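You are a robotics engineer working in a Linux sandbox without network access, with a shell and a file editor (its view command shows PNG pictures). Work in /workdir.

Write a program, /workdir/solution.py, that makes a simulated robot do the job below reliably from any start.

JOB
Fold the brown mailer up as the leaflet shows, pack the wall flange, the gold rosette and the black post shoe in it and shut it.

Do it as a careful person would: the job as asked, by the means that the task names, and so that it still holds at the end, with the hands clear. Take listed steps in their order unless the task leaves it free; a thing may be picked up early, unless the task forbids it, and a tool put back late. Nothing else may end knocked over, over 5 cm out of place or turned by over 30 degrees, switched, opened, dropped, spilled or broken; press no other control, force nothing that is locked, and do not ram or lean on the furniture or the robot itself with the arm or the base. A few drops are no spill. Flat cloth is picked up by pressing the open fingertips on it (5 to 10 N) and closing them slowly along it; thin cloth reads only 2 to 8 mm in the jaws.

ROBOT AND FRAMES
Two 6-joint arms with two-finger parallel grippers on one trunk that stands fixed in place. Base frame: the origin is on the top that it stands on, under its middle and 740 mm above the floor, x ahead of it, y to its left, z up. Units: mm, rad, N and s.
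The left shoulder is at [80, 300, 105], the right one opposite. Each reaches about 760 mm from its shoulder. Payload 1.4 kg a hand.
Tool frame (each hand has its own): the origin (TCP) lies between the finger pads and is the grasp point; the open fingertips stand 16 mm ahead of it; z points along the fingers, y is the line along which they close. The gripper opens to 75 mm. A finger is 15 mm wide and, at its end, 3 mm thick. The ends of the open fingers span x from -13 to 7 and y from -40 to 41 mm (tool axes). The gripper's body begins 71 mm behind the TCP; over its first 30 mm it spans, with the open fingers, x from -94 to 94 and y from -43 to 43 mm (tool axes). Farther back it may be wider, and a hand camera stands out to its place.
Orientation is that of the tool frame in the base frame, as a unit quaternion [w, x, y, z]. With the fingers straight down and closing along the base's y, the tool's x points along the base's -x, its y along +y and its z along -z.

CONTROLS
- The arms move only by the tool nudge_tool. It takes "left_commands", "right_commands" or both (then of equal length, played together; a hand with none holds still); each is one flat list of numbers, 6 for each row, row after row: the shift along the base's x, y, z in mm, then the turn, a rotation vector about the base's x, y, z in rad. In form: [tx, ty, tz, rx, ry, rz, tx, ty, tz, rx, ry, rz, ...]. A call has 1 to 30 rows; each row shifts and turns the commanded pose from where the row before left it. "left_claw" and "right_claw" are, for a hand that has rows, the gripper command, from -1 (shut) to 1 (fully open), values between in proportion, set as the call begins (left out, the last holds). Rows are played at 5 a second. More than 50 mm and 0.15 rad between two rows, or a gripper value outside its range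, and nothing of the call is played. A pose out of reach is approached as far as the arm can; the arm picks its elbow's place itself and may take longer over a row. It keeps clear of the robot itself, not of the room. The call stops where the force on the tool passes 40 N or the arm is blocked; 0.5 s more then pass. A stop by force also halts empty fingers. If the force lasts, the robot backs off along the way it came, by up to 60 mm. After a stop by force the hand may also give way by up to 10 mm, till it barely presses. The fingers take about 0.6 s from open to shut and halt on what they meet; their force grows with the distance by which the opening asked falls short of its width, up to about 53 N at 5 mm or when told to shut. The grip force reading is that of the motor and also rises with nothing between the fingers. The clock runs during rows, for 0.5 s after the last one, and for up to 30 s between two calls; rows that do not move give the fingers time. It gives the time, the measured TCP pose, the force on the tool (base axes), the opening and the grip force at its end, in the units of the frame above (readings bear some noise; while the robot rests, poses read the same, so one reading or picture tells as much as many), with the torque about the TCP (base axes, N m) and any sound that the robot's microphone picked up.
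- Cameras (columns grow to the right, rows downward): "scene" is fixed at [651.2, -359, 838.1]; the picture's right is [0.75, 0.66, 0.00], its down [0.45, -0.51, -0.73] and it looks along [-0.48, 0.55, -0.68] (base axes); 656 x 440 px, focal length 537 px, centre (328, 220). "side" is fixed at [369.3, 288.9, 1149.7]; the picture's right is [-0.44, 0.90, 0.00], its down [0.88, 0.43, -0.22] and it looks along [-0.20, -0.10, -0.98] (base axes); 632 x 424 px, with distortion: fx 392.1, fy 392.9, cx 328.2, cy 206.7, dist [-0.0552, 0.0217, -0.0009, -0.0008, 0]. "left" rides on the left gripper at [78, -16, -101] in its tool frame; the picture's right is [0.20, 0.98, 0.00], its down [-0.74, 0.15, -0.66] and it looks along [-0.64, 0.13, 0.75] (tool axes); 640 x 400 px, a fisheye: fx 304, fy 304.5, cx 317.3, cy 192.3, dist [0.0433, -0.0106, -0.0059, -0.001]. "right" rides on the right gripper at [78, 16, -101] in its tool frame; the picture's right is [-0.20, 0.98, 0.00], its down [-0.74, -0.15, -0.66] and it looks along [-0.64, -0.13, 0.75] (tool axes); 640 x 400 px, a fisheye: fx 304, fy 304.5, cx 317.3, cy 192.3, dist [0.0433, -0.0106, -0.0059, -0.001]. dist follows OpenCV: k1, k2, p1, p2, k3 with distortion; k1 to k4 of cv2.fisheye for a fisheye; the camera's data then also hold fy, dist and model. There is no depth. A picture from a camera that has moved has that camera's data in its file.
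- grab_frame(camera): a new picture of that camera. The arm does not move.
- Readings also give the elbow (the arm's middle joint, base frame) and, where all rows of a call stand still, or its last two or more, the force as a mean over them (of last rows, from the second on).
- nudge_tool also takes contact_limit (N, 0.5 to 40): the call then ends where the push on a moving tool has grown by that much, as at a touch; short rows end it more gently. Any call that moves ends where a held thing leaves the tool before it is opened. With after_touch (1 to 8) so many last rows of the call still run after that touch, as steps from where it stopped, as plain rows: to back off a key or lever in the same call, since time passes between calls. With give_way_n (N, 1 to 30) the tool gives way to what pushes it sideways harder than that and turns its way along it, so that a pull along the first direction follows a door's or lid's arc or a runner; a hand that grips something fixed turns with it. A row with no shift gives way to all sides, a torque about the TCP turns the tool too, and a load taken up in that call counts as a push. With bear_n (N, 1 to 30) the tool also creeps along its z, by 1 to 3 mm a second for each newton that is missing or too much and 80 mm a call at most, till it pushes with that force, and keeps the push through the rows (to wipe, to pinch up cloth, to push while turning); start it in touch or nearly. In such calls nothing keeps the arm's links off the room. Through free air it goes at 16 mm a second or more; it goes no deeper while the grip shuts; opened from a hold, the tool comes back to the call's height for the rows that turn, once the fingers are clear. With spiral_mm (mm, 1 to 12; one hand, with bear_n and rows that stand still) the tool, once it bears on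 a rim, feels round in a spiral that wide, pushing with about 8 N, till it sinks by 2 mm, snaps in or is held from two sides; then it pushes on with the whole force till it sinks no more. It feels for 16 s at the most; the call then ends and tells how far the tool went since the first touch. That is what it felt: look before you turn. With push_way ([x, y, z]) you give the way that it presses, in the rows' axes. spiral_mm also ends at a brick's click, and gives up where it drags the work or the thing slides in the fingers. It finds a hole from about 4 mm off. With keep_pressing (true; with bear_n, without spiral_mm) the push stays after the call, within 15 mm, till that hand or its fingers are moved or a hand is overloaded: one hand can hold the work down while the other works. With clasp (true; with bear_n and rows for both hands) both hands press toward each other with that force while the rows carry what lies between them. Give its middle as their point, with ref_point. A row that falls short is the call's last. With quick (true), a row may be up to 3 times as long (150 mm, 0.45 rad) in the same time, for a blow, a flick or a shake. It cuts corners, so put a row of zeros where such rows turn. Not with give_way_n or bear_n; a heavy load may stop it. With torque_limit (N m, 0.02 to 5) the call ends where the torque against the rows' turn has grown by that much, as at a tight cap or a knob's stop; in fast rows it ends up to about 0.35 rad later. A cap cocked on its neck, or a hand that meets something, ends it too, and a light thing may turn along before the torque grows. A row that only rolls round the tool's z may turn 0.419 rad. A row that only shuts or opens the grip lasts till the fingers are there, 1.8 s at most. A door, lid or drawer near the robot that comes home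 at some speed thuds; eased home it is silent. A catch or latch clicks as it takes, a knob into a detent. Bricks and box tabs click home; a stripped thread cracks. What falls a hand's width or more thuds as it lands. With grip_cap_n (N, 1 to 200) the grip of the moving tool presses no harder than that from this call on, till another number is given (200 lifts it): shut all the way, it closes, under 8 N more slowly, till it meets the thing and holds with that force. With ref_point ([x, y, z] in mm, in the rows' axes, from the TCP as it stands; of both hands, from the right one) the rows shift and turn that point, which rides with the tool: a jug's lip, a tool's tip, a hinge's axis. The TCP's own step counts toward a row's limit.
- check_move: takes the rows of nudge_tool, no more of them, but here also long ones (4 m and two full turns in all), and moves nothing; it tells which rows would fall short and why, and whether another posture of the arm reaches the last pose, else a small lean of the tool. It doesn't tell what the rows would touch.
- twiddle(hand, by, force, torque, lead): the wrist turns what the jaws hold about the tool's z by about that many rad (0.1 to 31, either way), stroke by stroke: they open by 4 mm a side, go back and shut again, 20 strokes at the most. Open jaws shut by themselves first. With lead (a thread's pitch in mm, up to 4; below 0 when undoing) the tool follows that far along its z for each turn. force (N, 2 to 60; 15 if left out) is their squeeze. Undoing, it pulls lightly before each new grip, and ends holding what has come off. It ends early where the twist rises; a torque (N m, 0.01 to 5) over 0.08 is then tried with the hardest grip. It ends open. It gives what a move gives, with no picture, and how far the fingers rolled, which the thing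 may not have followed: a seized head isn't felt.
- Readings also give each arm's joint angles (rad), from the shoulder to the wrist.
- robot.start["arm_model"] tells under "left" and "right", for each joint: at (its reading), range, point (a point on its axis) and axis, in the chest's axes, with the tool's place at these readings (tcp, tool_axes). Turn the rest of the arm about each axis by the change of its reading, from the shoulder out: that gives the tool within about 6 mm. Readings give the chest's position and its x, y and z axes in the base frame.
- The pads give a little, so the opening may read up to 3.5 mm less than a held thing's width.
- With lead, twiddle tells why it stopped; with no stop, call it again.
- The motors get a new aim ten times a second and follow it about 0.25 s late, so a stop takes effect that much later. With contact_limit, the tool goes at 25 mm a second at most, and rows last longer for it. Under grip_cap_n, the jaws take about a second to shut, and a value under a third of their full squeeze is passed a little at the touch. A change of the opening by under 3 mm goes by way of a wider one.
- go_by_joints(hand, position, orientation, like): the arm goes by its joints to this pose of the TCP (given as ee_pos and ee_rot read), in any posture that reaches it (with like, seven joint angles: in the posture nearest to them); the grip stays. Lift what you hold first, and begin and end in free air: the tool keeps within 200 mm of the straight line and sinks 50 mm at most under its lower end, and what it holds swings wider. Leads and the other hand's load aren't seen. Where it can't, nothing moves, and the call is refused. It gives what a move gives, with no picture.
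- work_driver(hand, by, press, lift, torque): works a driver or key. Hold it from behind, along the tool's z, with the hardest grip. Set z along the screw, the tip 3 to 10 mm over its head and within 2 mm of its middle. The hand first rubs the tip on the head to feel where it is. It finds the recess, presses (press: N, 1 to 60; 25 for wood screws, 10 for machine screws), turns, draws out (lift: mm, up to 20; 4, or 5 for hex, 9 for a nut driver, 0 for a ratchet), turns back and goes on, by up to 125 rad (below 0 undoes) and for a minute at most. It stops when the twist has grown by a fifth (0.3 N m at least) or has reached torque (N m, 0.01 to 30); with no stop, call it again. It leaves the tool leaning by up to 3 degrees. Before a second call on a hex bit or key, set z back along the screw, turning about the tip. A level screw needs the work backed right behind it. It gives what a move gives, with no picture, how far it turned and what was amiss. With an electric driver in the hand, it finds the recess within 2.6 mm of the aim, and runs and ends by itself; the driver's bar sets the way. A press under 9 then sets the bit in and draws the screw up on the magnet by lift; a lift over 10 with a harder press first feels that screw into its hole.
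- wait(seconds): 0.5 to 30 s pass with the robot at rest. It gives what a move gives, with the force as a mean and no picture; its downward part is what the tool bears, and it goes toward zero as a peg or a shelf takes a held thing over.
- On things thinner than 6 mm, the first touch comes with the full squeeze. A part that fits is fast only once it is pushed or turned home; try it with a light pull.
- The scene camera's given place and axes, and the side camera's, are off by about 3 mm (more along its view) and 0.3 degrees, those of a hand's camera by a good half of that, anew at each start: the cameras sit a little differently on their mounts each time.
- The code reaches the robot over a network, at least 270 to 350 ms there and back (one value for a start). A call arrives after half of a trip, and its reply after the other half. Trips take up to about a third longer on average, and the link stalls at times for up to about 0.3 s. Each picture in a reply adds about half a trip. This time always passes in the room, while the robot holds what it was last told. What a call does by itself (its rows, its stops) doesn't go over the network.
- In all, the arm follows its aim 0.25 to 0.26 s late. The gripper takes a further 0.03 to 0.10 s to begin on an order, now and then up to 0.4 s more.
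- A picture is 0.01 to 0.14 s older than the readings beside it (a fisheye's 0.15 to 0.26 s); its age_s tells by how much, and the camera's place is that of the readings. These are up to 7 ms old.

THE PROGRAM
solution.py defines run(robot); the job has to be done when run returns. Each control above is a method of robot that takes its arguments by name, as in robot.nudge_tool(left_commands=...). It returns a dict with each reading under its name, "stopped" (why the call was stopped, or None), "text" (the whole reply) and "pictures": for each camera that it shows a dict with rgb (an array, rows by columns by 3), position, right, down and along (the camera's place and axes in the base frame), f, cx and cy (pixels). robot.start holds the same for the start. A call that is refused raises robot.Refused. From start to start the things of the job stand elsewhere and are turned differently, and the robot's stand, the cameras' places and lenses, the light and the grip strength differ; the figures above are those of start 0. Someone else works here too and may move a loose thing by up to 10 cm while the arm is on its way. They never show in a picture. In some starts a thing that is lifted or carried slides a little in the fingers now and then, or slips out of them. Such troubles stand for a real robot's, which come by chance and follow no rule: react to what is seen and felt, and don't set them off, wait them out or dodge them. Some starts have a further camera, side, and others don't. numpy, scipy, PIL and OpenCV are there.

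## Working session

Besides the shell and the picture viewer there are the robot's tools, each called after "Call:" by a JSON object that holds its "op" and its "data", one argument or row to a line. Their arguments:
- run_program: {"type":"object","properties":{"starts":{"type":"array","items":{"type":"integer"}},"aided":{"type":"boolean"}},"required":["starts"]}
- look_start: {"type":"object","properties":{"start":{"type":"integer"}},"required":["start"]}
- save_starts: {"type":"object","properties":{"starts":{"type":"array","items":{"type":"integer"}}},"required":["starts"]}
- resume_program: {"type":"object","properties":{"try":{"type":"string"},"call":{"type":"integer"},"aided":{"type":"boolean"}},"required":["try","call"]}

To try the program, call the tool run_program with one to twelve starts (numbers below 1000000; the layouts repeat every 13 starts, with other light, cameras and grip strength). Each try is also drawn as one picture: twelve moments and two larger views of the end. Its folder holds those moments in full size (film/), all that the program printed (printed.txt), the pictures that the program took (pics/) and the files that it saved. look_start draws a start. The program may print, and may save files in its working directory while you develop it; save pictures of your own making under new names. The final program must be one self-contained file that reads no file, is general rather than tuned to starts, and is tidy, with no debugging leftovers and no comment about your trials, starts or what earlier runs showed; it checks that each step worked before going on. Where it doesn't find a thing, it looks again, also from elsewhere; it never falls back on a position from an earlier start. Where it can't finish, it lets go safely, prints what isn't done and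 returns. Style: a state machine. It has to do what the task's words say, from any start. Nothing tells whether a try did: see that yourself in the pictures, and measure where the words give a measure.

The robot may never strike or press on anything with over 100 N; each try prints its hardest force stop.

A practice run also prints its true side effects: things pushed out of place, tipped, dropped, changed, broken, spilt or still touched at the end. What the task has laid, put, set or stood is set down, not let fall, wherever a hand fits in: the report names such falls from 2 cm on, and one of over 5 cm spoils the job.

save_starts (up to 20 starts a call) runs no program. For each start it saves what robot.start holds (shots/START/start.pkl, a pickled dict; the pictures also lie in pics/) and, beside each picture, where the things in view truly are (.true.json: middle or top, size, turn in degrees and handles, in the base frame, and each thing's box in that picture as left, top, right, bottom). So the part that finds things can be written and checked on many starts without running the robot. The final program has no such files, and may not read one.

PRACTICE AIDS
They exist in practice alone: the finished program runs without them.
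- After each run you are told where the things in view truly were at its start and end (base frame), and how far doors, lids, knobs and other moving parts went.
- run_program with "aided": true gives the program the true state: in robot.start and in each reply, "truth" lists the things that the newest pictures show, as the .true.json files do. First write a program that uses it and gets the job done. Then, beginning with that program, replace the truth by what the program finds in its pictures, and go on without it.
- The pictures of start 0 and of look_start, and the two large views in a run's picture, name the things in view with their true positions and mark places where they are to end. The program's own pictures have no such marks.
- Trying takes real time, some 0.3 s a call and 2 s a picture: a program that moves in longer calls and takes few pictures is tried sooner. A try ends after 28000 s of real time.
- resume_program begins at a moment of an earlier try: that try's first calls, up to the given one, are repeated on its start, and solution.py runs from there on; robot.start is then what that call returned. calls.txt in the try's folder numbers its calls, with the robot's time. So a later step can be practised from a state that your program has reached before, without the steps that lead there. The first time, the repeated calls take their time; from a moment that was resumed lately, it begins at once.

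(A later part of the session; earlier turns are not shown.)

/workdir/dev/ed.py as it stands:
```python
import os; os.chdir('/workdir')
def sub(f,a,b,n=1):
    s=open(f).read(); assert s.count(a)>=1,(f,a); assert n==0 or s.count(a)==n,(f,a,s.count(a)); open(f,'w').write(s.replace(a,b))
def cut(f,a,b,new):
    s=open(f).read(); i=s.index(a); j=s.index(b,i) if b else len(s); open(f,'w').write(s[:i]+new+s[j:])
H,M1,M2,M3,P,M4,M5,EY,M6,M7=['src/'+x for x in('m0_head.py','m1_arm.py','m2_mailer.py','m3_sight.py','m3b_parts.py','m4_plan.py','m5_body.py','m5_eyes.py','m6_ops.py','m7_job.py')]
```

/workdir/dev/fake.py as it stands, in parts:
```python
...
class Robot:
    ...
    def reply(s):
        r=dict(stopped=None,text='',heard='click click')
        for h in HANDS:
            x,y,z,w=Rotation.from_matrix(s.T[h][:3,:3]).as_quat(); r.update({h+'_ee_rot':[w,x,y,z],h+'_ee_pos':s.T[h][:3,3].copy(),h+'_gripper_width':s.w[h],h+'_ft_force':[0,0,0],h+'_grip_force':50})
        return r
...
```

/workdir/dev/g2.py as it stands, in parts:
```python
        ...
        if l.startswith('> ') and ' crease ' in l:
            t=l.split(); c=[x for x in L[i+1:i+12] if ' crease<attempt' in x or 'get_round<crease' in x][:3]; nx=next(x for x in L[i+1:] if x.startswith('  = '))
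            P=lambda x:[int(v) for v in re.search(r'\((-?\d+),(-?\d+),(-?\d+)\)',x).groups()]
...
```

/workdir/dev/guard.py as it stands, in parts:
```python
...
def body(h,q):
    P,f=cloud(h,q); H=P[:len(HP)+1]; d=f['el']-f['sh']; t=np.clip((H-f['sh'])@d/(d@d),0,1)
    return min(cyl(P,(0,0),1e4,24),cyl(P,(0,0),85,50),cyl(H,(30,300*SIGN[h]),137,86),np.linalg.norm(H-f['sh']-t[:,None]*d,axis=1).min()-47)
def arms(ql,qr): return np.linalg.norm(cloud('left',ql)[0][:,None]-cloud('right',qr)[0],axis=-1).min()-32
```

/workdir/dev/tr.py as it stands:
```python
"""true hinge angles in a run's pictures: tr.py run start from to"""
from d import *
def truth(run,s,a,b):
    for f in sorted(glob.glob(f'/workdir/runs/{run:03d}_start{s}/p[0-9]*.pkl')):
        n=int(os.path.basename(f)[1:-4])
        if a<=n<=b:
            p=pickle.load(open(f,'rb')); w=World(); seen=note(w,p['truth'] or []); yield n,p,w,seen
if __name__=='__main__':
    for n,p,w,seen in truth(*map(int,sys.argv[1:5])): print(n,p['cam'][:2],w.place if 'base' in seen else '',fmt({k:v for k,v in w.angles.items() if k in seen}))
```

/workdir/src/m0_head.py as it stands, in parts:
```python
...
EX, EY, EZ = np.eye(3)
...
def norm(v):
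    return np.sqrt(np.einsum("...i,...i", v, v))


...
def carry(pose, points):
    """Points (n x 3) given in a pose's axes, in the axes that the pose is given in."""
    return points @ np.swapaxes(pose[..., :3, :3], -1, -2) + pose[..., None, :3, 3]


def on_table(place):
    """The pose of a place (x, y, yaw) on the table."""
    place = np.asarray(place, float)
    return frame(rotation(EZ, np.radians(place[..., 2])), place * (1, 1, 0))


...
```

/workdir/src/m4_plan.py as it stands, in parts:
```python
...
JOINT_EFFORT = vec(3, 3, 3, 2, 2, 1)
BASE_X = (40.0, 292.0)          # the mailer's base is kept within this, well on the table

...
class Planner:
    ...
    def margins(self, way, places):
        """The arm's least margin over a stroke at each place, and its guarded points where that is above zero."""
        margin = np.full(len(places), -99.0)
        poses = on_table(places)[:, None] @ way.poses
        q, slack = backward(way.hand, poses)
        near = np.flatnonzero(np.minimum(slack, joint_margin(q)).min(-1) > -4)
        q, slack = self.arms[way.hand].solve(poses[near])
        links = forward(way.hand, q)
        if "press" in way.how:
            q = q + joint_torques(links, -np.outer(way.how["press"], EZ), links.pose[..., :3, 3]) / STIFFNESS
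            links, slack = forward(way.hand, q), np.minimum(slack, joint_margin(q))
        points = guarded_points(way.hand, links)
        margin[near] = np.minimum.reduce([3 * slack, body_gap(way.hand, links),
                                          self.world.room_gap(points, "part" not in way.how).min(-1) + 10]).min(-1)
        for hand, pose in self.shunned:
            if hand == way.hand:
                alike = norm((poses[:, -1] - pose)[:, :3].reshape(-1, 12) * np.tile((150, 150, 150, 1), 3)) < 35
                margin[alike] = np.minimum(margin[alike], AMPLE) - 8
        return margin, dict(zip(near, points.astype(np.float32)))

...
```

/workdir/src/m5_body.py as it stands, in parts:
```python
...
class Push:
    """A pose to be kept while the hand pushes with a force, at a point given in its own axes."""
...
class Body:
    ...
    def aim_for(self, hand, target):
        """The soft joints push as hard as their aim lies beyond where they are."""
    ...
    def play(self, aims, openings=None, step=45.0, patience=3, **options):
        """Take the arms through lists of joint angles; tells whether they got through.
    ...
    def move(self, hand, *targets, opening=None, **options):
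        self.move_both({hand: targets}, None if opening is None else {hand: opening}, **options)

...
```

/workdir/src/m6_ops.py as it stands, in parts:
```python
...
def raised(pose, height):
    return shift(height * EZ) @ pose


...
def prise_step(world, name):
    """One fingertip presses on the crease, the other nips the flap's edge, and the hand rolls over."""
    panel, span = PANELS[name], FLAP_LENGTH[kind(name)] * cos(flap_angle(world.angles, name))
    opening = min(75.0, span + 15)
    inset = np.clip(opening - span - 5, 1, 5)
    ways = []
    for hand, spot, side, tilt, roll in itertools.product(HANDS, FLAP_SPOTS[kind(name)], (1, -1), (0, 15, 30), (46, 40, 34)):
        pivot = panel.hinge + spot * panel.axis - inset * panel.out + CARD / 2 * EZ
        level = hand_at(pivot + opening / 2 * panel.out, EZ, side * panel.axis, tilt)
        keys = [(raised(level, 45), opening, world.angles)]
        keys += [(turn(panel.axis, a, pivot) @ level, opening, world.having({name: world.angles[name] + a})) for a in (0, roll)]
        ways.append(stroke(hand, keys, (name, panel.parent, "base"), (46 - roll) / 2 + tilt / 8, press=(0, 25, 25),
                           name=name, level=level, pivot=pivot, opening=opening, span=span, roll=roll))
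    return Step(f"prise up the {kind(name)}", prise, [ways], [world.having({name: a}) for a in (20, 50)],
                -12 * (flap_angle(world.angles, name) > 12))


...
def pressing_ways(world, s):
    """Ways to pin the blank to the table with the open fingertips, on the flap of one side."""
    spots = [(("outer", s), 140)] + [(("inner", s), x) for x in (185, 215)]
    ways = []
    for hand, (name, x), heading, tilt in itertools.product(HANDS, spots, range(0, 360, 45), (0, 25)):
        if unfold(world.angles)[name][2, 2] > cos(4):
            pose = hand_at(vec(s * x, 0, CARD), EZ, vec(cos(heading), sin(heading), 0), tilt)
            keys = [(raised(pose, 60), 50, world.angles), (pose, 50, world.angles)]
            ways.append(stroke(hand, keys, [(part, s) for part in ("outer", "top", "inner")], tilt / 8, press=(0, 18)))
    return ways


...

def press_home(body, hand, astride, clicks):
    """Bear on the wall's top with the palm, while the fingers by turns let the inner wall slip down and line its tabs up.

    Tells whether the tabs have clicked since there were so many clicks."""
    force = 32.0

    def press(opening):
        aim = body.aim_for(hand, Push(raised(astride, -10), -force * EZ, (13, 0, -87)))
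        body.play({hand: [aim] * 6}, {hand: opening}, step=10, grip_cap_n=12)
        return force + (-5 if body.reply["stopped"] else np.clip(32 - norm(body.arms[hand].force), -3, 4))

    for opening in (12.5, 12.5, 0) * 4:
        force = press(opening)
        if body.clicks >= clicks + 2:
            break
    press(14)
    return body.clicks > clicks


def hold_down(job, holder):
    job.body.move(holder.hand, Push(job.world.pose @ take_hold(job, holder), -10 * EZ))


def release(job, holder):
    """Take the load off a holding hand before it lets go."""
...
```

```bash
cd /workdir; python3 dev/ov.py 81
```

```text
[10407] |SURV |FIND |FLAP 44:priseLBe/r27 61:creasLBe/l17 78l>(156,-117,-139) 91:prisefront/r27 109:creasfront/l16 uF112 128l>(171,-83,-140) 142:creasfront/r11 159l>(120,12,-91) 173:priseRBe/l27 190:creasRBe/r20 208:creasRBe/l17 226:creasLBe/r16 |BACK 244:raiseLBe/l14 |STAT 267l>(225,0,-90) |EARS 280:frontRFe/r13 304:frontRFe/r17 331:priseLi/l16 349:frontLFe/l11 376:frontLFe/l18 403:priseRi/r15 |SIDE 422:roll_/r15 **the tabs did not click home.** Rt=43/51! Ri=65/59! 471:roll_/r13 505:roll_/l13 **the tabs did not click home.** 551:roll_/l13 **the tabs did not click home.** 597:roll_/l11 **the tabs did not click home.** 647l>(214,-67,-114) 661:roll_/l15 **the tabs did not click home.** 707:roll_/l14 **the tabs did not click home.** 753:roll_/l11 **the tabs did not click home.** 799l>(196,-34,-112) 813:roll_/l11 **the tabs did not click home.** 860:roll_/l14 **the tabs did not click home.** 906:roll_/l11 **the tabs did not click home.** 952l>(211,-73,-123) 967:roll_/l15 **the tabs did not click home.** **too much went wrong in rolling in the side walls. Not done: ** END 1009 SIDE_WALLS t2041 wall2525 cpu235 setbacks 11 rss258

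[1300] |SURV |FIND |FLAP 43:prisefront/l27 60:creasfront/l15 76l>(182,-108,-153) 90:creasfront/r21 107:priseLBe/r25 124r>(130,-12,-94) 137:priseRBe/l27 157:creasLBe/l18 173:creasLBe/r19 190:creasRBe/r17 206:creasRBe/l16 |BACK 224:raiseRBe/r17 |STAT 245r>(225,0,-90) |EARS 258:frontRFe/r14 285:frontRFe/r17 312:priseLi/l16 330:frontLFe/l13 357:frontLFe/l20 384:priseRi/r15 Ri=13/20! |SIDE 402:roll_/l15 **the tabs did not click home.** 449:roll_/l13 **the tabs did not click home.** 500:roll_/l11 **the tabs did not click home.** 550l>(235,-96,-101) 564:roll_/l15 **the tabs did not click home.** 613:roll_/l15 **the tabs did not click home.** 660:roll_/l11 **the tabs did not click home.** 709l>(217,-55,-100) LFe=83/88! Li=66/71! 723:roll_/l15 **the tabs did not click home.** 770:roll_/l15 **the tabs did not click home.** 820:roll_/l11 **the tabs did not click home.** 867l>(222,-50,-111) Lt=36/40! 881:roll_/l15 **the tabs did not click home.** 928:roll_/l15 **the tabs did not click home.** **too much went wrong in rolling in the side walls. Not done: ** END 972 SIDE_WALLS t1989 wall2465 cpu248 setbacks 11 rss240

[13009] |SURV |FIND |FLAP 42:prisefront/l27 59:creasfront/l9 75r>(238,156,93) 90:creasfront/l20 107:priseLBe/l25 124l>(194,-72,141) 137:creasLBe/r22 154r>(119,-3,-87) 169:priseRBe/r21 186:creasRBe/r16 202:creasRBe/l16 |BACK 219:raiseLBe/l19 |STAT 241l>(225,0,-90) |EARS 254:frontRFe/r13 280:frontRFe/r18 305:priseLi/l15 323:frontLFe/l10 350:frontLFe/l20 375:priseRi/r14 Ri=18/22! |SIDE 393:roll_/l14 F40@419 F40@422 **the tabs did not click home.** 440:roll_/l13 **the tabs did not click home.** 489:roll_/l11 **the tabs did not click home.** 538l>(231,-94,-102) 552:roll_/l15 **the tabs did not click home.** 602:roll_/l14 **the tabs did not click home.** 652:roll_/l11 **the tabs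 did not click home.** 702l>(228,-30,-104) 717:roll_/l15 F40@745 **the tabs did not click home.** 767:roll_/l14 F40@791 F40@798 **the tabs did not click home.** 818:roll_/l11 **the tabs did not click home.** 867l>(239,-55,-92) 881:roll_/l15 **the tabs did not click home.** 931:roll_/l14 **the tabs did not click home.** **too much went wrong in rolling in the side walls. Not done: ** END 977 SIDE_WALLS t1954 wall2409 cpu244 setbacks 11 rss241

[2601] |SURV |FIND |FLAP 48:prisefront/r21 66:creasfront/r13 82r>(184,137,-27) 96:creasfront/l21 125:priseRBe/l22 **the fingertip missed the flap's edge.** 140:priseRBe/l21 **the fingertip missed the flap's edge.** 154:priseRBe/l19 **the fingertip missed the flap's edge.** 168:priseRBe/l19 **the fingertip missed the flap's edge.** 182:priseRBe/l19 **the fingertip missed the flap's edge.** RBe=17/-1! 203l>(192,38,35) 218:priseRBe/l27 235:creasRBe/l22 252l>(124,8,-85) 267:priseLBe/r24 286:priseLBe/r23 305:creasLBe/l21 322:creasLBe/r19 |BACK 340:raiseRBe/r14 |STAT 362l>(225,0,-90) |EARS 377:frontLFe/l13 406:frontLFe/l20 434:priseRi/r15 Ri=16/23! 452:frontRFe/r13 479:frontRFe/r20 Ri=19/23! 506:priseLi/l17 Li=15/19! |SIDE 524:roll_/l14 **the tabs did not click home.** 573:roll_/l13 **the tabs did not click home.** 621:roll_/l10 F40@654 **the tabs did not click home.** 672l>(221,-59,-108) Lt=37/41! 686:roll_/l15 F40@718 **the tabs did not click home.** 736:roll_/l14 F40@762 778l>(239,15,-93) 792:roll_/r10 **the tabs did not click home.** 838:roll_/r12 **the tabs did not click home.** **too much went wrong in rolling in the side walls. Not done: ** END 882 SIDE_WALLS t1808 wall2213 cpu260 setbacks 11 rss239

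[26010] |SURV |FIND |FLAP 46:priseLBe/l25 **the stroke is out of reach.** 55:priseLBe/l22 **the stroke is out of reach.** 64:prisefront/l27 81:creasfront/l18 97l>(187,-142,-147) 111:creasfront/r20 128:priseLBe/r25 **the fingertip missed the flap's edge.** 142r>(120,-1,-86) 155:priseRBe/l24 174:priseLBe/r22 194:creasRBe/r17 210:creasRBe/l19 228:creasLBe/l17 244:creasLBe/r18 |BACK 262:raiseLBe/l19 |STAT 285r>(225,0,-90) |EARS 299:frontLFe/l13 326:frontLFe/l20 354:priseRi/r15 Ri=14/19! 372:frontRFe/r13 399:frontRFe/r20 426:priseLi/l16 Li=14/18! |SIDE 445:roll_/l14 **the tabs did not click home.** 494:roll_/l13 **the tabs did not click home.** 544:roll_/l11 578:roll_/r14 **the tabs did not click home.** 626:roll_/r13 **the tabs did not click home.** 673:roll_/r11 **the tabs did not click home.** 722l>(210,68,-68) 738:roll_/r15 **the tabs did not click home.** 783:roll_/r14 |STAT 813l>(225,0,-90) |PACK 827:pack/l27 848:pack/l27 868:pack/l23 |LID_ 887:lid_ftuck/r16 920:lid_fRw/r9 951:lid_fLw/l6 |WING 983:bringRw/r19 Rw=81/88! Lw=84/88! |TUCK 1003:tuck_/l25 tuck=72/86! Lw=83/89! |INSP tuck=72/86! Lw=83/89! **!! 1047 The mailer is folded, packed and shut.** END 1047 DONE t2185 wall2648 cpu267 setbacks 9 rss254

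[39011] |SURV |FIND |FLAP 51:priseRBe/l27 75:priseLBe/l25 92:creasRBe/r16 109r>(175,117,-38) 123:prisefront/l27 141:prisefront/l27 uF143 160l>(228,112,81) 173:creasfront/r21 **a move was stopped.** RFe=-1/-5! LFe=-0/-5! 186r>(188,42,-33) LFe=-1/-5! 199:creasfront/l21 216r>(101,18,-92) 230:creasRBe/l18 247:creasLBe/l17 264:creasLBe/r16 |BACK 282:raiseLBe/l14 |STAT 305r>(187,23,-104) |EARS 319:frontRFe/r22 uF322 346:frontRFe/r17 372:priseLi/l17 Li=14/20! 390l>(202,17,-117) Li=15/20! 403:frontLFe/l19 Li=15/20! 430:frontLFe/l16 Li=15/20! 457l>(201,180,-80) 471:priseRi/l20 uF488 uF490 uF496 uF498 uF504 uF506 **the mailer can no longer be made out. Not done: folding in t** END 508 EARS t1150 wall1478 cpu209 setbacks 1 rss245

[3902] |SURV |FIND |FLAP 45:prisefront/r22 F40@54 **the fingertip missed the flap's edge.** 62:prisefront/r19 79:prisefront/r19 97:creasfront/r16 113r>(178,131,-32) 127:creasfront/l21 144:priseRBe/l21 161l>(123,3,-91) 174:priseLBe/r23 192:creasLBe/l20 209:creasLBe/r19 229:creasRBe/r17 245:creasRBe/l19 |BACK 263:raiseRBe/r18 |STAT 285r>(225,0,-90) |EARS 299:frontRFe/r13 324:frontRFe/r17 349:priseLi/l16 367:frontLFe/l13 392:frontLFe/l17 419:priseRi/r15 Ri=14/20! |SIDE 437:roll_/r15 **the tabs did not click home.** 486:roll_/r13 520:roll_/l13 |STAT |PACK 550:pack/l27 570:pack/l24 589:pack/l25 |LID_ 608:lid_ftuck/r11 642:lid_fRw/r13 674:lid_fLw/l14 |WING 694:bringRw/r19 |TUCK 713:tuck_/l25 747:tuck_/r21 front=83/91! 782:tuck_/l21 uF790 Lw=84/89! 816:tuck_/l26 uF824 Lw=84/89! 850:shut/l27 lid=69/73! 863:shut/l27 875:shut/l27 887:tuck_/r16 920:shut/l27 933:tuck_/r19 966:shut/l27 979:shut/l27 uF981 993:tuck_/l21 1027:shut/l27 1040:shut/l27 front=97/91! 1052:shut/l27 front=96/91! 1064:tuck_/l26 uF1072 front=97/91! 1099:shut/l27 front=97/91! 1112:tuck_/l26 uF1120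 STOP wall time END 1146 TUCK t2460 wall2900 cpu288 setbacks 2 rss243

[52012] |SURV |FIND |FLAP 45:priseLBe/r27 62:creasLBe/l20 LBe=53/61! 79:priseRBe/r23 LBe=54/60! 97:creasLBe/r16 113l>(149,-109,-132) 127:prisefront/r27 145l>(186,-138,-143) 159:creasfront/r11 176:creasfront/r17 **the stroke is out of reach.** 185l>(185,-70,-143) 201:creasfront/r21 218l>(116,-6,-95) 232:creasRBe/r17 249:creasRBe/l16 |BACK 268:raiseRBe/r14 **the stroke is out of reach.** 278:raiseLBe/l14 |STAT 303r>(225,0,-90) |EARS 318:frontLFe/l11 345:frontLFe/l20 370:priseRi/r14 Ri=15/20! 388:frontRFe/r8 413:frontRFe/r17 440:priseLi/l16 |SIDE 463:roll_/l14 F40@490 **the tabs did not click home.** Lt=36/40! Li=74/69! 515:roll_/l13 **the tabs did not click home.** RBe=94/89! 562:roll_/l10 F40@599 F40@600 F40@601 F40@602 616:roll_/r14 **the tabs did not click home.** 662:roll_/r13 **the tabs did not click home.** 711:roll_/r11 F40@736 **the tabs did not click home.** 760l>(229,80,-79) 776:roll_/r15 **the tabs did not click home.** 823:roll_/r14 **the tabs did not click home.** 869:roll_/r11 F40@890 **the tabs did not click home.** 917r>(215,76,-68) 932:roll_/r14 F40@953 **the tabs did not click home.** **too much went wrong in rolling in the side walls. Not done: ** END 975 SIDE_WALLS t1937 wall2418 cpu236 setbacks 11 rss241

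[5203] |SURV uF14 |FIND |FLAP 46:prisefront/l27 63:creasfront/l11 79l>(238,156,94) 92:creasfront/l20 108:priseLBe/l21 125l>(197,-45,141) 138:creasLBe/r23 155r>(128,-11,-87) 170:priseRBe/r21 187l>(123,15,-87) 201:creasRBe/r17 218:creasRBe/l19 |BACK 236:raiseLBe/l21 |STAT 256l>(225,0,-90) **the arm was stopped on its way.** |EARS **there is no way to fold in a front ear.** 265l>(230,81,-99) 280:frontRFe/r21 306:frontRFe/r17 333:priseLi/l17 351l>(210,-28,-77) 364:frontLFe/l22 392:frontLFe/l20 417:priseRi/r17 |SIDE 436l>(224,-45,-101) 450:roll_/l15 **the tabs did not click home.** 499:roll_/l14 **the tabs did not click home.** 548:roll_/l11 F40@580 **the tabs did not click home.** 598l>(228,-9,-100) 614l>(226,19,-100) Lt=36/40! Li=67/71! 627:roll_/l15 661l>(225,49,-74) 675:roll_/r15 **the tabs did not click home.** 721:roll_/r14 |STAT 763l>(225,0,-90) |PACK 777:pack/l26 796:pack/l25 815:pack/l23 |LID_ 836:lid_ftuck/l13 870:lid_fRw/r11 903:lid_fLw/l7 |WING 935:bringRw/r19 |TUCK 956:tuck_/r25 tuck=73/87! |INSP tuck=67/87! **!! 1002 The mailer is folded, packed and shut.** END 1002 DONE t2131 wall2574 cpu296 setbacks 6 rss258

[6504] |SURV |FIND |FLAP 45:prisefront/r25 65:creasfront/r15 81l>(174,-111,-144) 96:creasfront/r21 113:priseLBe/r22 130r>(121,-16,-85) 143:priseRBe/l24 163:creasRBe/r17 180:creasLBe/l17 197:creasLBe/r19 215:creasRBe/l16 |BACK 232:raiseRBe/r11 back=7/23! TILT16 256:raiseRBe/r8 |STAT 277l>(225,0,-90) |EARS 292:frontLFe/l13 317:frontLFe/l18 344:priseRi/r15 Ri=17/23! 362:frontRFe/r9 **the stroke is out of reach.** 382l>(197,-39,-54) 397:frontRFe/r23 423:frontRFe/r19 450l>(231,-138,-90) 464:priseLi/r19 |SIDE 482l>(230,-78,-100) Li=14/20! 497:roll_/l15 **the tabs did not click home.** Lt=36/41! 548:roll_/l14 **the tabs did not click home.** 597:roll_/l11 **the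 tabs did not click home.** uF648 uF650 uF655 uF657 uF662 uF664 **the mailer can no longer be made out. Not done: rolling in t** END 666 SIDE_WALLS t1476 wall1895 cpu261 setbacks 4 rss241

[7805] |SURV |FIND |FLAP 44:prisefront/l22 61:creasfront/r21 78l>(190,-129,-152) 93:creasfront/r21 111:priseLBe/r22 **the fingertip missed the flap's edge.** 125:priseLBe/r21 **the fingertip missed the flap's edge.** 139:priseLBe/r19 **the fingertip missed the flap's edge.** 153l>(119,-12,-92) 167:priseLBe/r27 front=84/88! 185:creasLBe/l21 202:priseRBe/l25 219:creasLBe/r19 front=83/88! 236:creasRBe/r17 front=83/88! 252:creasRBe/l19 |BACK 270:raiseRBe/r14 |STAT 293l>(225,0,-90) |EARS 307:frontRFe/r13 334:frontRFe/r19 359:priseLi/l15 377:frontLFe/l13 403:frontLFe/l17 430:priseRi/r14 Ri=18/22! Li=20/24! |SIDE 448:roll_/l14 F40@468 **the tabs did not click home.** 495:roll_/l14 **the tabs did not click home.** 545:roll_/l10 F40@574 **the tabs did not click home.** 596l>(222,-61,-106) 611:roll_/l14 **the tabs did not click home.** 660:roll_/l14 F40@690 **the tabs did not click home.** 710:roll_/l11 747r>(206,15,-71) 761:roll_/r11 |STAT 794l>(225,0,-90) |PACK 808:pack/l28 827:pack/l28 847:pack/l27 |LID_ 866:lid_ftuck/l11 899:lid_fRw/r11 932:lid_fLw/l12 |WING 952:bringRw/r19 uF970 972r>(188,9,-90) 986:bringRw/r20 |TUCK 1005:tuck_/l17 uF1013 uF1044 1046:tuck_/l15 front=82/91! 1081:shut/l27 front=82/91! 1094:tuck_/l16 front=81/91! 1126:shut/r27 uF1129 front=81/91! 1141:tuck_/l20 STOP wall time END 1155 TUCK t2455 wall2901 cpu319 setbacks 8 rss242

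[9106] |SURV |FIND |FLAP 43:prisefront/r25 61:creasfront/r15 77r>(168,111,-25) 91:creasfront/l21 108:priseRBe/l22 131l>(117,-9,-84) 144:priseLBe/r19 front=84/89! 162:creasLBe/l18 179:creasRBe/r18 front=83/88! 196:creasRBe/l19 214:creasLBe/r18 front=84/88! |BACK 232:raiseRBe/r18 |STAT 252l>(225,0,-90) |EARS 266:frontLFe/l13 293:frontLFe/l20 321:priseRi/r15 339:frontRFe/r13 365:frontRFe/r20 392:priseLi/l14 |SIDE 411:roll_/r15 F40@435 **the tabs did not click home.** Rt=34/40! 458:roll_/r13 490:roll_/l15 **the tabs did not click home.** 537:roll_/l13 |STAT |PACK 575:pack/l21 **the arm was stopped on its way.** 601:pack/l20 **the arm was stopped on its way.** 620:pack/l15 **the arm was stopped on its way.** 641:pack/l15 **the arm was stopped on its way.** 655:pack/l12 **the arm was stopped on its way.** 660:pack/l12 **the arm was stopped on its way.** 665:pack/l12 **the arm was stopped on its way.** 670:pack/l11 **the arm was stopped on its way.** 675:pack/l11 **the arm was stopped on its way.** **too much went wrong in packing the parts. Not done: packing ** END 677 PACK t1500 wall1866 cpu224 setbacks 11 rss243
```

```bash
cd /workdir; export W=125; f(){ ./L $@ | grep -v "^---" | sed 's/ u([^)]*)//; s/<attempt//; s/<roll_in//; s/press<press_home/P/; s/^  . //'; }; f 81 1300 419 434; f 81 26010 563 569; f 81 3902 454 461;  f 81 3902 500 508; f 81 3902 537 541
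```

```text
419 P L (-105,18,15.0)(-93,19,15.0) F(1,0,28) w12.3 g0 
420 P L (-105,18,15.0)(-93,19,15.0) F(0,0,31) w12.4 g0 
421 P L (-105,18,14.9)(-93,19,14.9) F(-1,-0,36) w11.4 g15 
422 P L (-105,19,15.0)(-91,19,15.0) F(-1,-1,30) w13.8 g0 
423 P L (-106,19,15.2)(-92,19,15.2) F(-1,-0,32) w13.2 g0 
424 P L (-105,19,15.1)(-94,19,15.1) F(-1,0,34) w11.0 g22 
425 P L (-105,19,15.0)(-90,19,15.0) F(-1,1,31) w14.8 g0 
426 P L (-105,19,15.0)(-92,19,15.0) F(-3,1,31) w13.0 g0 
427 P L (-104,19,14.9)(-93,19,14.9) F(-4,-0,33) w10.9 g20 
428 P L (-105,19,15.0)(-93,19,14.9) F(-3,-0,32) w11.9 g1 
429 P L (-105,19,15.0)(-93,19,14.9) F(-1,1,32) w11.9 g0 
430 P L (-104,18,15.1)(-93,19,15.0) F(-1,-0,32) w10.9 g10 
431 P L (-105,19,14.9)(-92,19,14.8) F(-1,-1,32) w13.8 g1 
432 roll_in L (-99,21,21.0)(-85,21,21.4) F(0,-0,2) w13.9 g0 
433 roll_in L (-104,21,21.1)(-74,21,22.3) F(0,-0,0) w30.0 g0 
434 back_off L (-116,-27,76.9)(-86,-27,78.8) F(-2,2,-1) w30.0 g0 
!! 434 Setback in rolling in the side walls: the tabs did not click home.
563 roll_in L (-100,16,27.4)(-91,16,27.5) F(-0,1,-2) w8.5 g57 
564 P L (-108,9,10.7)(-96,9,10.6) F(0,-0,28) w12.2 g0 {'heard': 'click, click'}
565 P L (-108,9,10.5)(-93,9,10.5) F(1,1,32) w14.3 g0 
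566 roll_in L (-102,14,18.1)(-88,14,18.4) F(-2,-1,-0) w14.4 g0 
567 roll_in L (-110,14,18.0)(-80,14,18.8) F(-1,-0,-0) w29.8 g0 
568 back_off L (-116,-29,77.2)(-87,-29,79.3) F(1,1,-1) w29.8 g0 
569 release R (95,31,46.9)(97,31,46.9) F(-0,-0,-1) w2.1 g59 
454 roll_in R (53,23,49.8)(101,22,33.3) F(0,-0,0) w50.5 g0 
455 roll_in R (72,21,33.1)(99,21,28.6) F(1,-1,-0) w27.9 g1 
456 roll_in R (93,21,28.7)(101,21,28.6) F(-1,2,-0) w8.4 g59 
457 P R (95,14,13.3)(107,14,13.3) F(-3,-1,29) w11.9 g0 
458 P R (95,14,13.0)(107,14,13.0) F(-3,-0,31) w11.9 g0 
459 P R (96,14,12.7)(107,14,12.7) F(-0,-1,34) w10.2 g12 
460 P R (94,14,12.9)(108,14,12.9) F(1,-1,32) w13.3 g1 
461 P R (94,14,12.9)(108,14,12.9) F(1,-1,30) w13.3 g0 
500 roll_in R (119,15,102.5)(180,15,59.2) F(1,-1,1) w74.9 g0 
501 roll_in R (84,15,95.6)(140,14,57.1) F(3,-0,1) w68.0 g1 
502 roll_in R (58,16,70.0)(114,16,43.4) F(2,-0,2) w62.2 g0 
503 roll_in R (58,18,44.3)(105,18,29.1) F(3,0,-0) w49.3 g1 
504 roll_in R (72,17,31.4)(101,17,26.8) F(2,0,0) w29.9 g1 
505 roll_in R (91,17,26.7)(100,17,26.6) F(-1,0,-0) w8.2 g58 
506 P R (96,10,10.8)(109,10,10.9) F(-0,1,28) w13.2 g0 {'heard': 'click, click'}
507 P R (96,10,10.6)(109,10,10.8) F(-1,-0,30) w13.2 g0 
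508 roll_in R (90,15,18.3)(104,15,18.0) F(1,-2,2) w13.3 g0 
537 roll_in L (-100,19,28.2)(-91,19,28.3) F(-2,0,-0) w8.6 g59 
538 P L (-108,10,10.7)(-95,10,10.6) F(-0,-2,30) w13.4 g1 {'heard': 'click, click'}
539 P L (-109,10,10.6)(-95,10,10.5) F(-0,-2,32) w13.4 g0 
540 roll_in L (-104,15,18.5)(-91,15,18.6) F(-2,-3,3) w13.5 g0 
541 roll_in L (-110,16,18.6)(-79,16,19.3) F(-0,-0,1) w30.8 g0 
```

```bash
cd /workdir; cat > dev/e1.py <<'E'
from ed import *
cut(M6,'def press_home','def hold_down','''def press_home(body, hand, astride, clicks):
    """Bear on the wall's top with the palm while the pads lightly keep its tabs in line with their slots, then let it slip down.

    Tells whether the tabs have clicked since there were so many clicks."""
    force = 33.0

    def press(opening=None):
        aim = body.aim_for(hand, Push(raised(astride, -10), -force * EZ, (13, 0, -87)))
        body.play({hand: [aim] * 5}, opening and {hand: opening}, step=10)
        return force + (-4 if body.reply["stopped"] else np.clip(34 - norm(body.arms[hand].force), -3, 4))

    for grip in (10, 10, 16, 7, 10):
        body.move(hand, *[raised(astride, -3)] * 3, opening=15)
        body.grip({hand: 0}, grip)
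        for opening in (None, None, None, 12.5):
            if body.clicks < clicks + 2:
                force = press(opening)
        if body.clicks >= clicks + 2:
            break
    press(14)
    return body.clicks > clicks


''')
sub(M4,'''BASE_X = (40.0, 292.0)          # the mailer's base is kept within this, well on the table''','''BASE_X = (40.0, 292.0)          # the mailer's base, and any card that is pressed on, is kept within this, on the table''')
sub(M4,'''        for hand, pose in self.shunned:''','''        if "footing" in way.how:
            margin = np.minimum(margin, 15 + 2 * (BASE_X[1] - carry(on_table(places), way.how["footing"][None])[:, 0, 0]))
        for hand, pose in self.shunned:''')
sub(M6,'press=(0, 25, 25),\n','press=(0, 25, 25), footing=pivot,\n')
sub(M6,'tilt / 8, press=(0, 18)))','tilt / 8,\n                               press=(0, 18), footing=pose[:3, 3]))')
E
./R dev/e1.py; cat > F <<'E'
#!/bin/bash
cd /workdir; W=${W:-260} ./L $@ | grep -v "^---" | sed 's/<attempt//; s/^  . //; s/: the force on the tool passed its limit/ F/; s/(the readings are from.*//; s/, approached as far as the arm can//' | if [ -n "$U" ]; then cat; else sed 's/ u([^)]*)//g'; fi
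E
chmod +x F; ./F 81 3902 722 747 | grep -v "^  u"; ./R dev/tr.py 81 3902 711 747 | grep -o "^[0-9]* ..\|front=[0-9]*\|back=[0-9]*\|lid=[0-9]*\|tuck=[0-9]*" | tr '\n' ' '; echo; ./F 81 5203 962 982 | grep "insist\|="; ./F 81 5203 956 956 | grep =
```

```text
723 tuck_in L (-8,18,157.6)(-8,-54,170.6) F(2,1,2) w74.0 g0 
724 tuck_in L (-7,20,143.0)(-7,-54,140.9) F(0,-0,1) w74.0 g0 
725 tuck_in L (-8,21,143.3)(-8,-53,140.7) F(1,0,2) w74.1 g0 
726 tuck_in L (-8,35,124.4)(-8,-39,125.5) F(-0,-2,2) w74.3 g1 
727 tuck_in L (-8,38,118.9)(-8,-36,120.5) F(1,-3,2) w74.3 g1 
728 tuck_in L (-8,35,107.5)(-8,-40,105.5) F(1,-1,3) w74.3 g1 
729 tuck_in L (-9,31,101.8)(-8,-43,93.7) F(-1,-1,3) w74.3 g1 
730 tuck_in L (-9,30,101.2)(-8,-44,92.5) F(0,-1,3) w74.3 g1 
731 tuck_in L (-8,30,100.9)(-8,-44,92.8) F(-0,-1,3) w74.4 g2 
732 tuck_in L (-7,28,100.0)(-8,-46,90.6) F(-0,0,5) w74.6 g3 
733 tuck_in L (-7,28,98.2)(-7,-45,88.1) F(-2,-0,6) w74.6 g2 
734 tuck_in L (-7,29,98.0)(-7,-45,88.2) F(-3,-1,6) w74.7 g2 
735 tuck_in L (-5,25,106.6)(-3,-49,99.3) F(-1,0,2) w74.2 g1 {'stopped': 'stopped in row 5 (left hand): the held thing left the tool; the commanded pose is now the measured one'}
736 tuck_in L (-11,-10,81.5)(-11,-85,80.2) F(-1,1,14) w74.2 g1 R (94,-15,71.9)(94,-15,71.9) F(1,1,17) w0.0 g45 
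738 tuck_in L (-12,-19,141.3)(-13,-93,142.6) F(1,0,0) w74.1 g0 
739 tuck_in R (134,-18,111.9)(134,-18,111.9) F(-1,1,-0) w0.0 g46 
742 travel<view_of L (-126,11,88.9)(-85,59,127.1) F(1,-3,-0) w74.1 g0 
743 travel<view_of L (-124,16,94.4)(-83,64,131.9) F(-0,1,-2) w74.1 g0 
747 lerilescsi ok  654/913 ['lid', 'tuck'] left  3.2s
747 t1638 look (213,1,-86) err -0,0,-0.1  front=86? back=91 lid=64 tuck=50 Rw=86 Lw=85
> 747 tuck_in 21 right m18 spot=0 lean=42 [ -6. -55. 125.] | left m21 s=-1 lean=40 tilt=0 [-94. -20.  76.]
711 ri lid=44 712 sc lid=44 tuck=54 713 si front=86 back=85 lid=44 tuck=54 716 ri front=86 back=85 lid=44 tuck=54 721 le front=86 back=85 lid=43 tuck=54 740 le front=86 lid=64 tuck=50 741 ri front=86 lid=64 tuck=50 745 le back=91 lid=64 tuck=50 746 sc back=91 lid=64 tuck=50 747 si back=91 lid=64 tuck=50 
956 t2036 look (221,-1,-91) err -0,4,-0.6  front=88? back=87 lid=45 tuck=53 Rw=88 Lw=89
> 956 tuck_in 25 right m24 spot=15 lean=35 [  9. -26. 163.] | left m21 s=-1 lean=40 tilt=0 [-94. -20.  76.]
```

```bash
cd /workdir; g(){ ./F $@ | grep "tuck_in [LR] (-\?[0-9][0-9]\?,-\?[0-9]*,[0-9.]*)(-\?[0-9]*,-[0-9][0-9]" | grep -v " w0\.\| w.\.. " | sed 's/tuck_in //; s/ w7.*g[0-9]*//; s/{.stopped.*left the.*/LEFT/' | cut -c1-62 | tail -n +4 | paste - -; }; g 81 5203 962 990; echo; g 81 26010 1010 1032; echo; g 81 7805 1012 1036;  ./R dev/tr.py 81 7805 1003 1046 | grep -o "^[0-9]* ..\|front=[0-9]*\|back=[0-9]*\|lid=[0-9]*\|tuck=[0-9]*\|w=[0-9]*" | tr '\n' ' '
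```

```text
1016 L (-6,30,118.6)(-7,-44,109.9) F(0,-2,2) 	1017 L (-6,35,115.8)(-7,-39,107.0) F(0,-2,1) 
1018 L (-7,37,115.5)(-7,-37,106.0) F(2,-2,2) 	1019 L (-7,38,108.6)(-7,-36,105.9) F(1,-3,0) 
1020 L (-8,38,107.6)(-8,-36,105.6) F(1,-2,1) 	1021 L (-9,35,102.4)(-9,-39,95.4) F(1,-1,2) 
1022 L (-8,34,101.1)(-8,-40,92.8) F(1,-1,3) 	1023 L (-8,33,100.8)(-8,-41,92.2) F(0,-0,4) 
1024 L (-8,33,99.5)(-8,-41,90.1) F(-1,0,5) 	1025 L (-8,32,98.3)(-8,-42,87.9) F(-0,-1,6) 
1026 L (-8,32,97.7)(-8,-41,87.9) F(-2,-2,7) 	1027 L (-14,-6,74.9)(-13,-80,73.4) F(2,3,7) 
1029 L (-9,-11,148.2)(-9,-85,148.0) F(-1,-1,-2) 	

1020 L (-9,34,122.7)(-10,-40,123.5) F(1,-3,2) 	1021 L (-9,37,119.5)(-10,-37,120.7) F(1,-3,2) 
1022 L (-9,39,119.1)(-10,-35,119.8) F(-1,-2,1) 	1023 L (-10,36,111.3)(-10,-38,108.7) F(1,-1,2) 
1024 L (-10,35,109.8)(-9,-39,107.1) F(-1,-3,1) 	1025 L (-10,34,109.6)(-9,-40,107.1) F(-2,-1,4) 
1026 L (-8,31,105.9)(-8,-43,97.8) F(-2,-1,4) 	1027 L (-8,30,104.4)(-8,-44,96.1) F(-4,-1,7) 
1028 L (-8,29,103.2)(-7,-45,95.1) F(-4,-1,8) 	1029 L (-6,28,98.5)(-6,-46,89.3) F(-3,-1,6) 
1030 L (-6,27,98.3)(-6,-47,88.9) F(-2,0,7) 	1031 L (-7,27,98.0)(-6,-47,88.6) F(-1,0,8) 
1032 L (-2,24,111.8)(0,-49,105.3) F(0,-0,2) left the tool; the	1035 L (-16,-20,137.2)(-16,-94,138.9) F(-1,0,-3) 
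1003 ri lid=44 tuck=50 w=88 w=88 1004 sc lid=44 tuck=50 w=88 w=88 1005 si back=85 lid=44 tuck=50 w=88 w=88 1008 ri front=85 back=85 lid=44 tuck=50 w=88 w=88 1013 le front=85 back=84 lid=44 tuck=50 w=88 w=88 1014 sc front=85 back=84 lid=44 tuck=50 w=88 w=88 1015 si front=85 back=84 lid=44 tuck=50 w=88 w=88 1037 le front=85 lid=64 tuck=51 w=88 w=89 1038 ri front=85 lid=64 tuck=51 w=88 w=89 1042 le back=91 lid=65 tuck=55 w=88 w=89 1043 sc back=91 lid=65 tuck=55 w=88 w=89 1044 si back=91 lid=65 tuck=55 w=88 w=89 1045 sc back=91 lid=65 tuck=55 w=88 w=89 1046 si back=91 lid=65 tuck=55 w=88 w=89 
```

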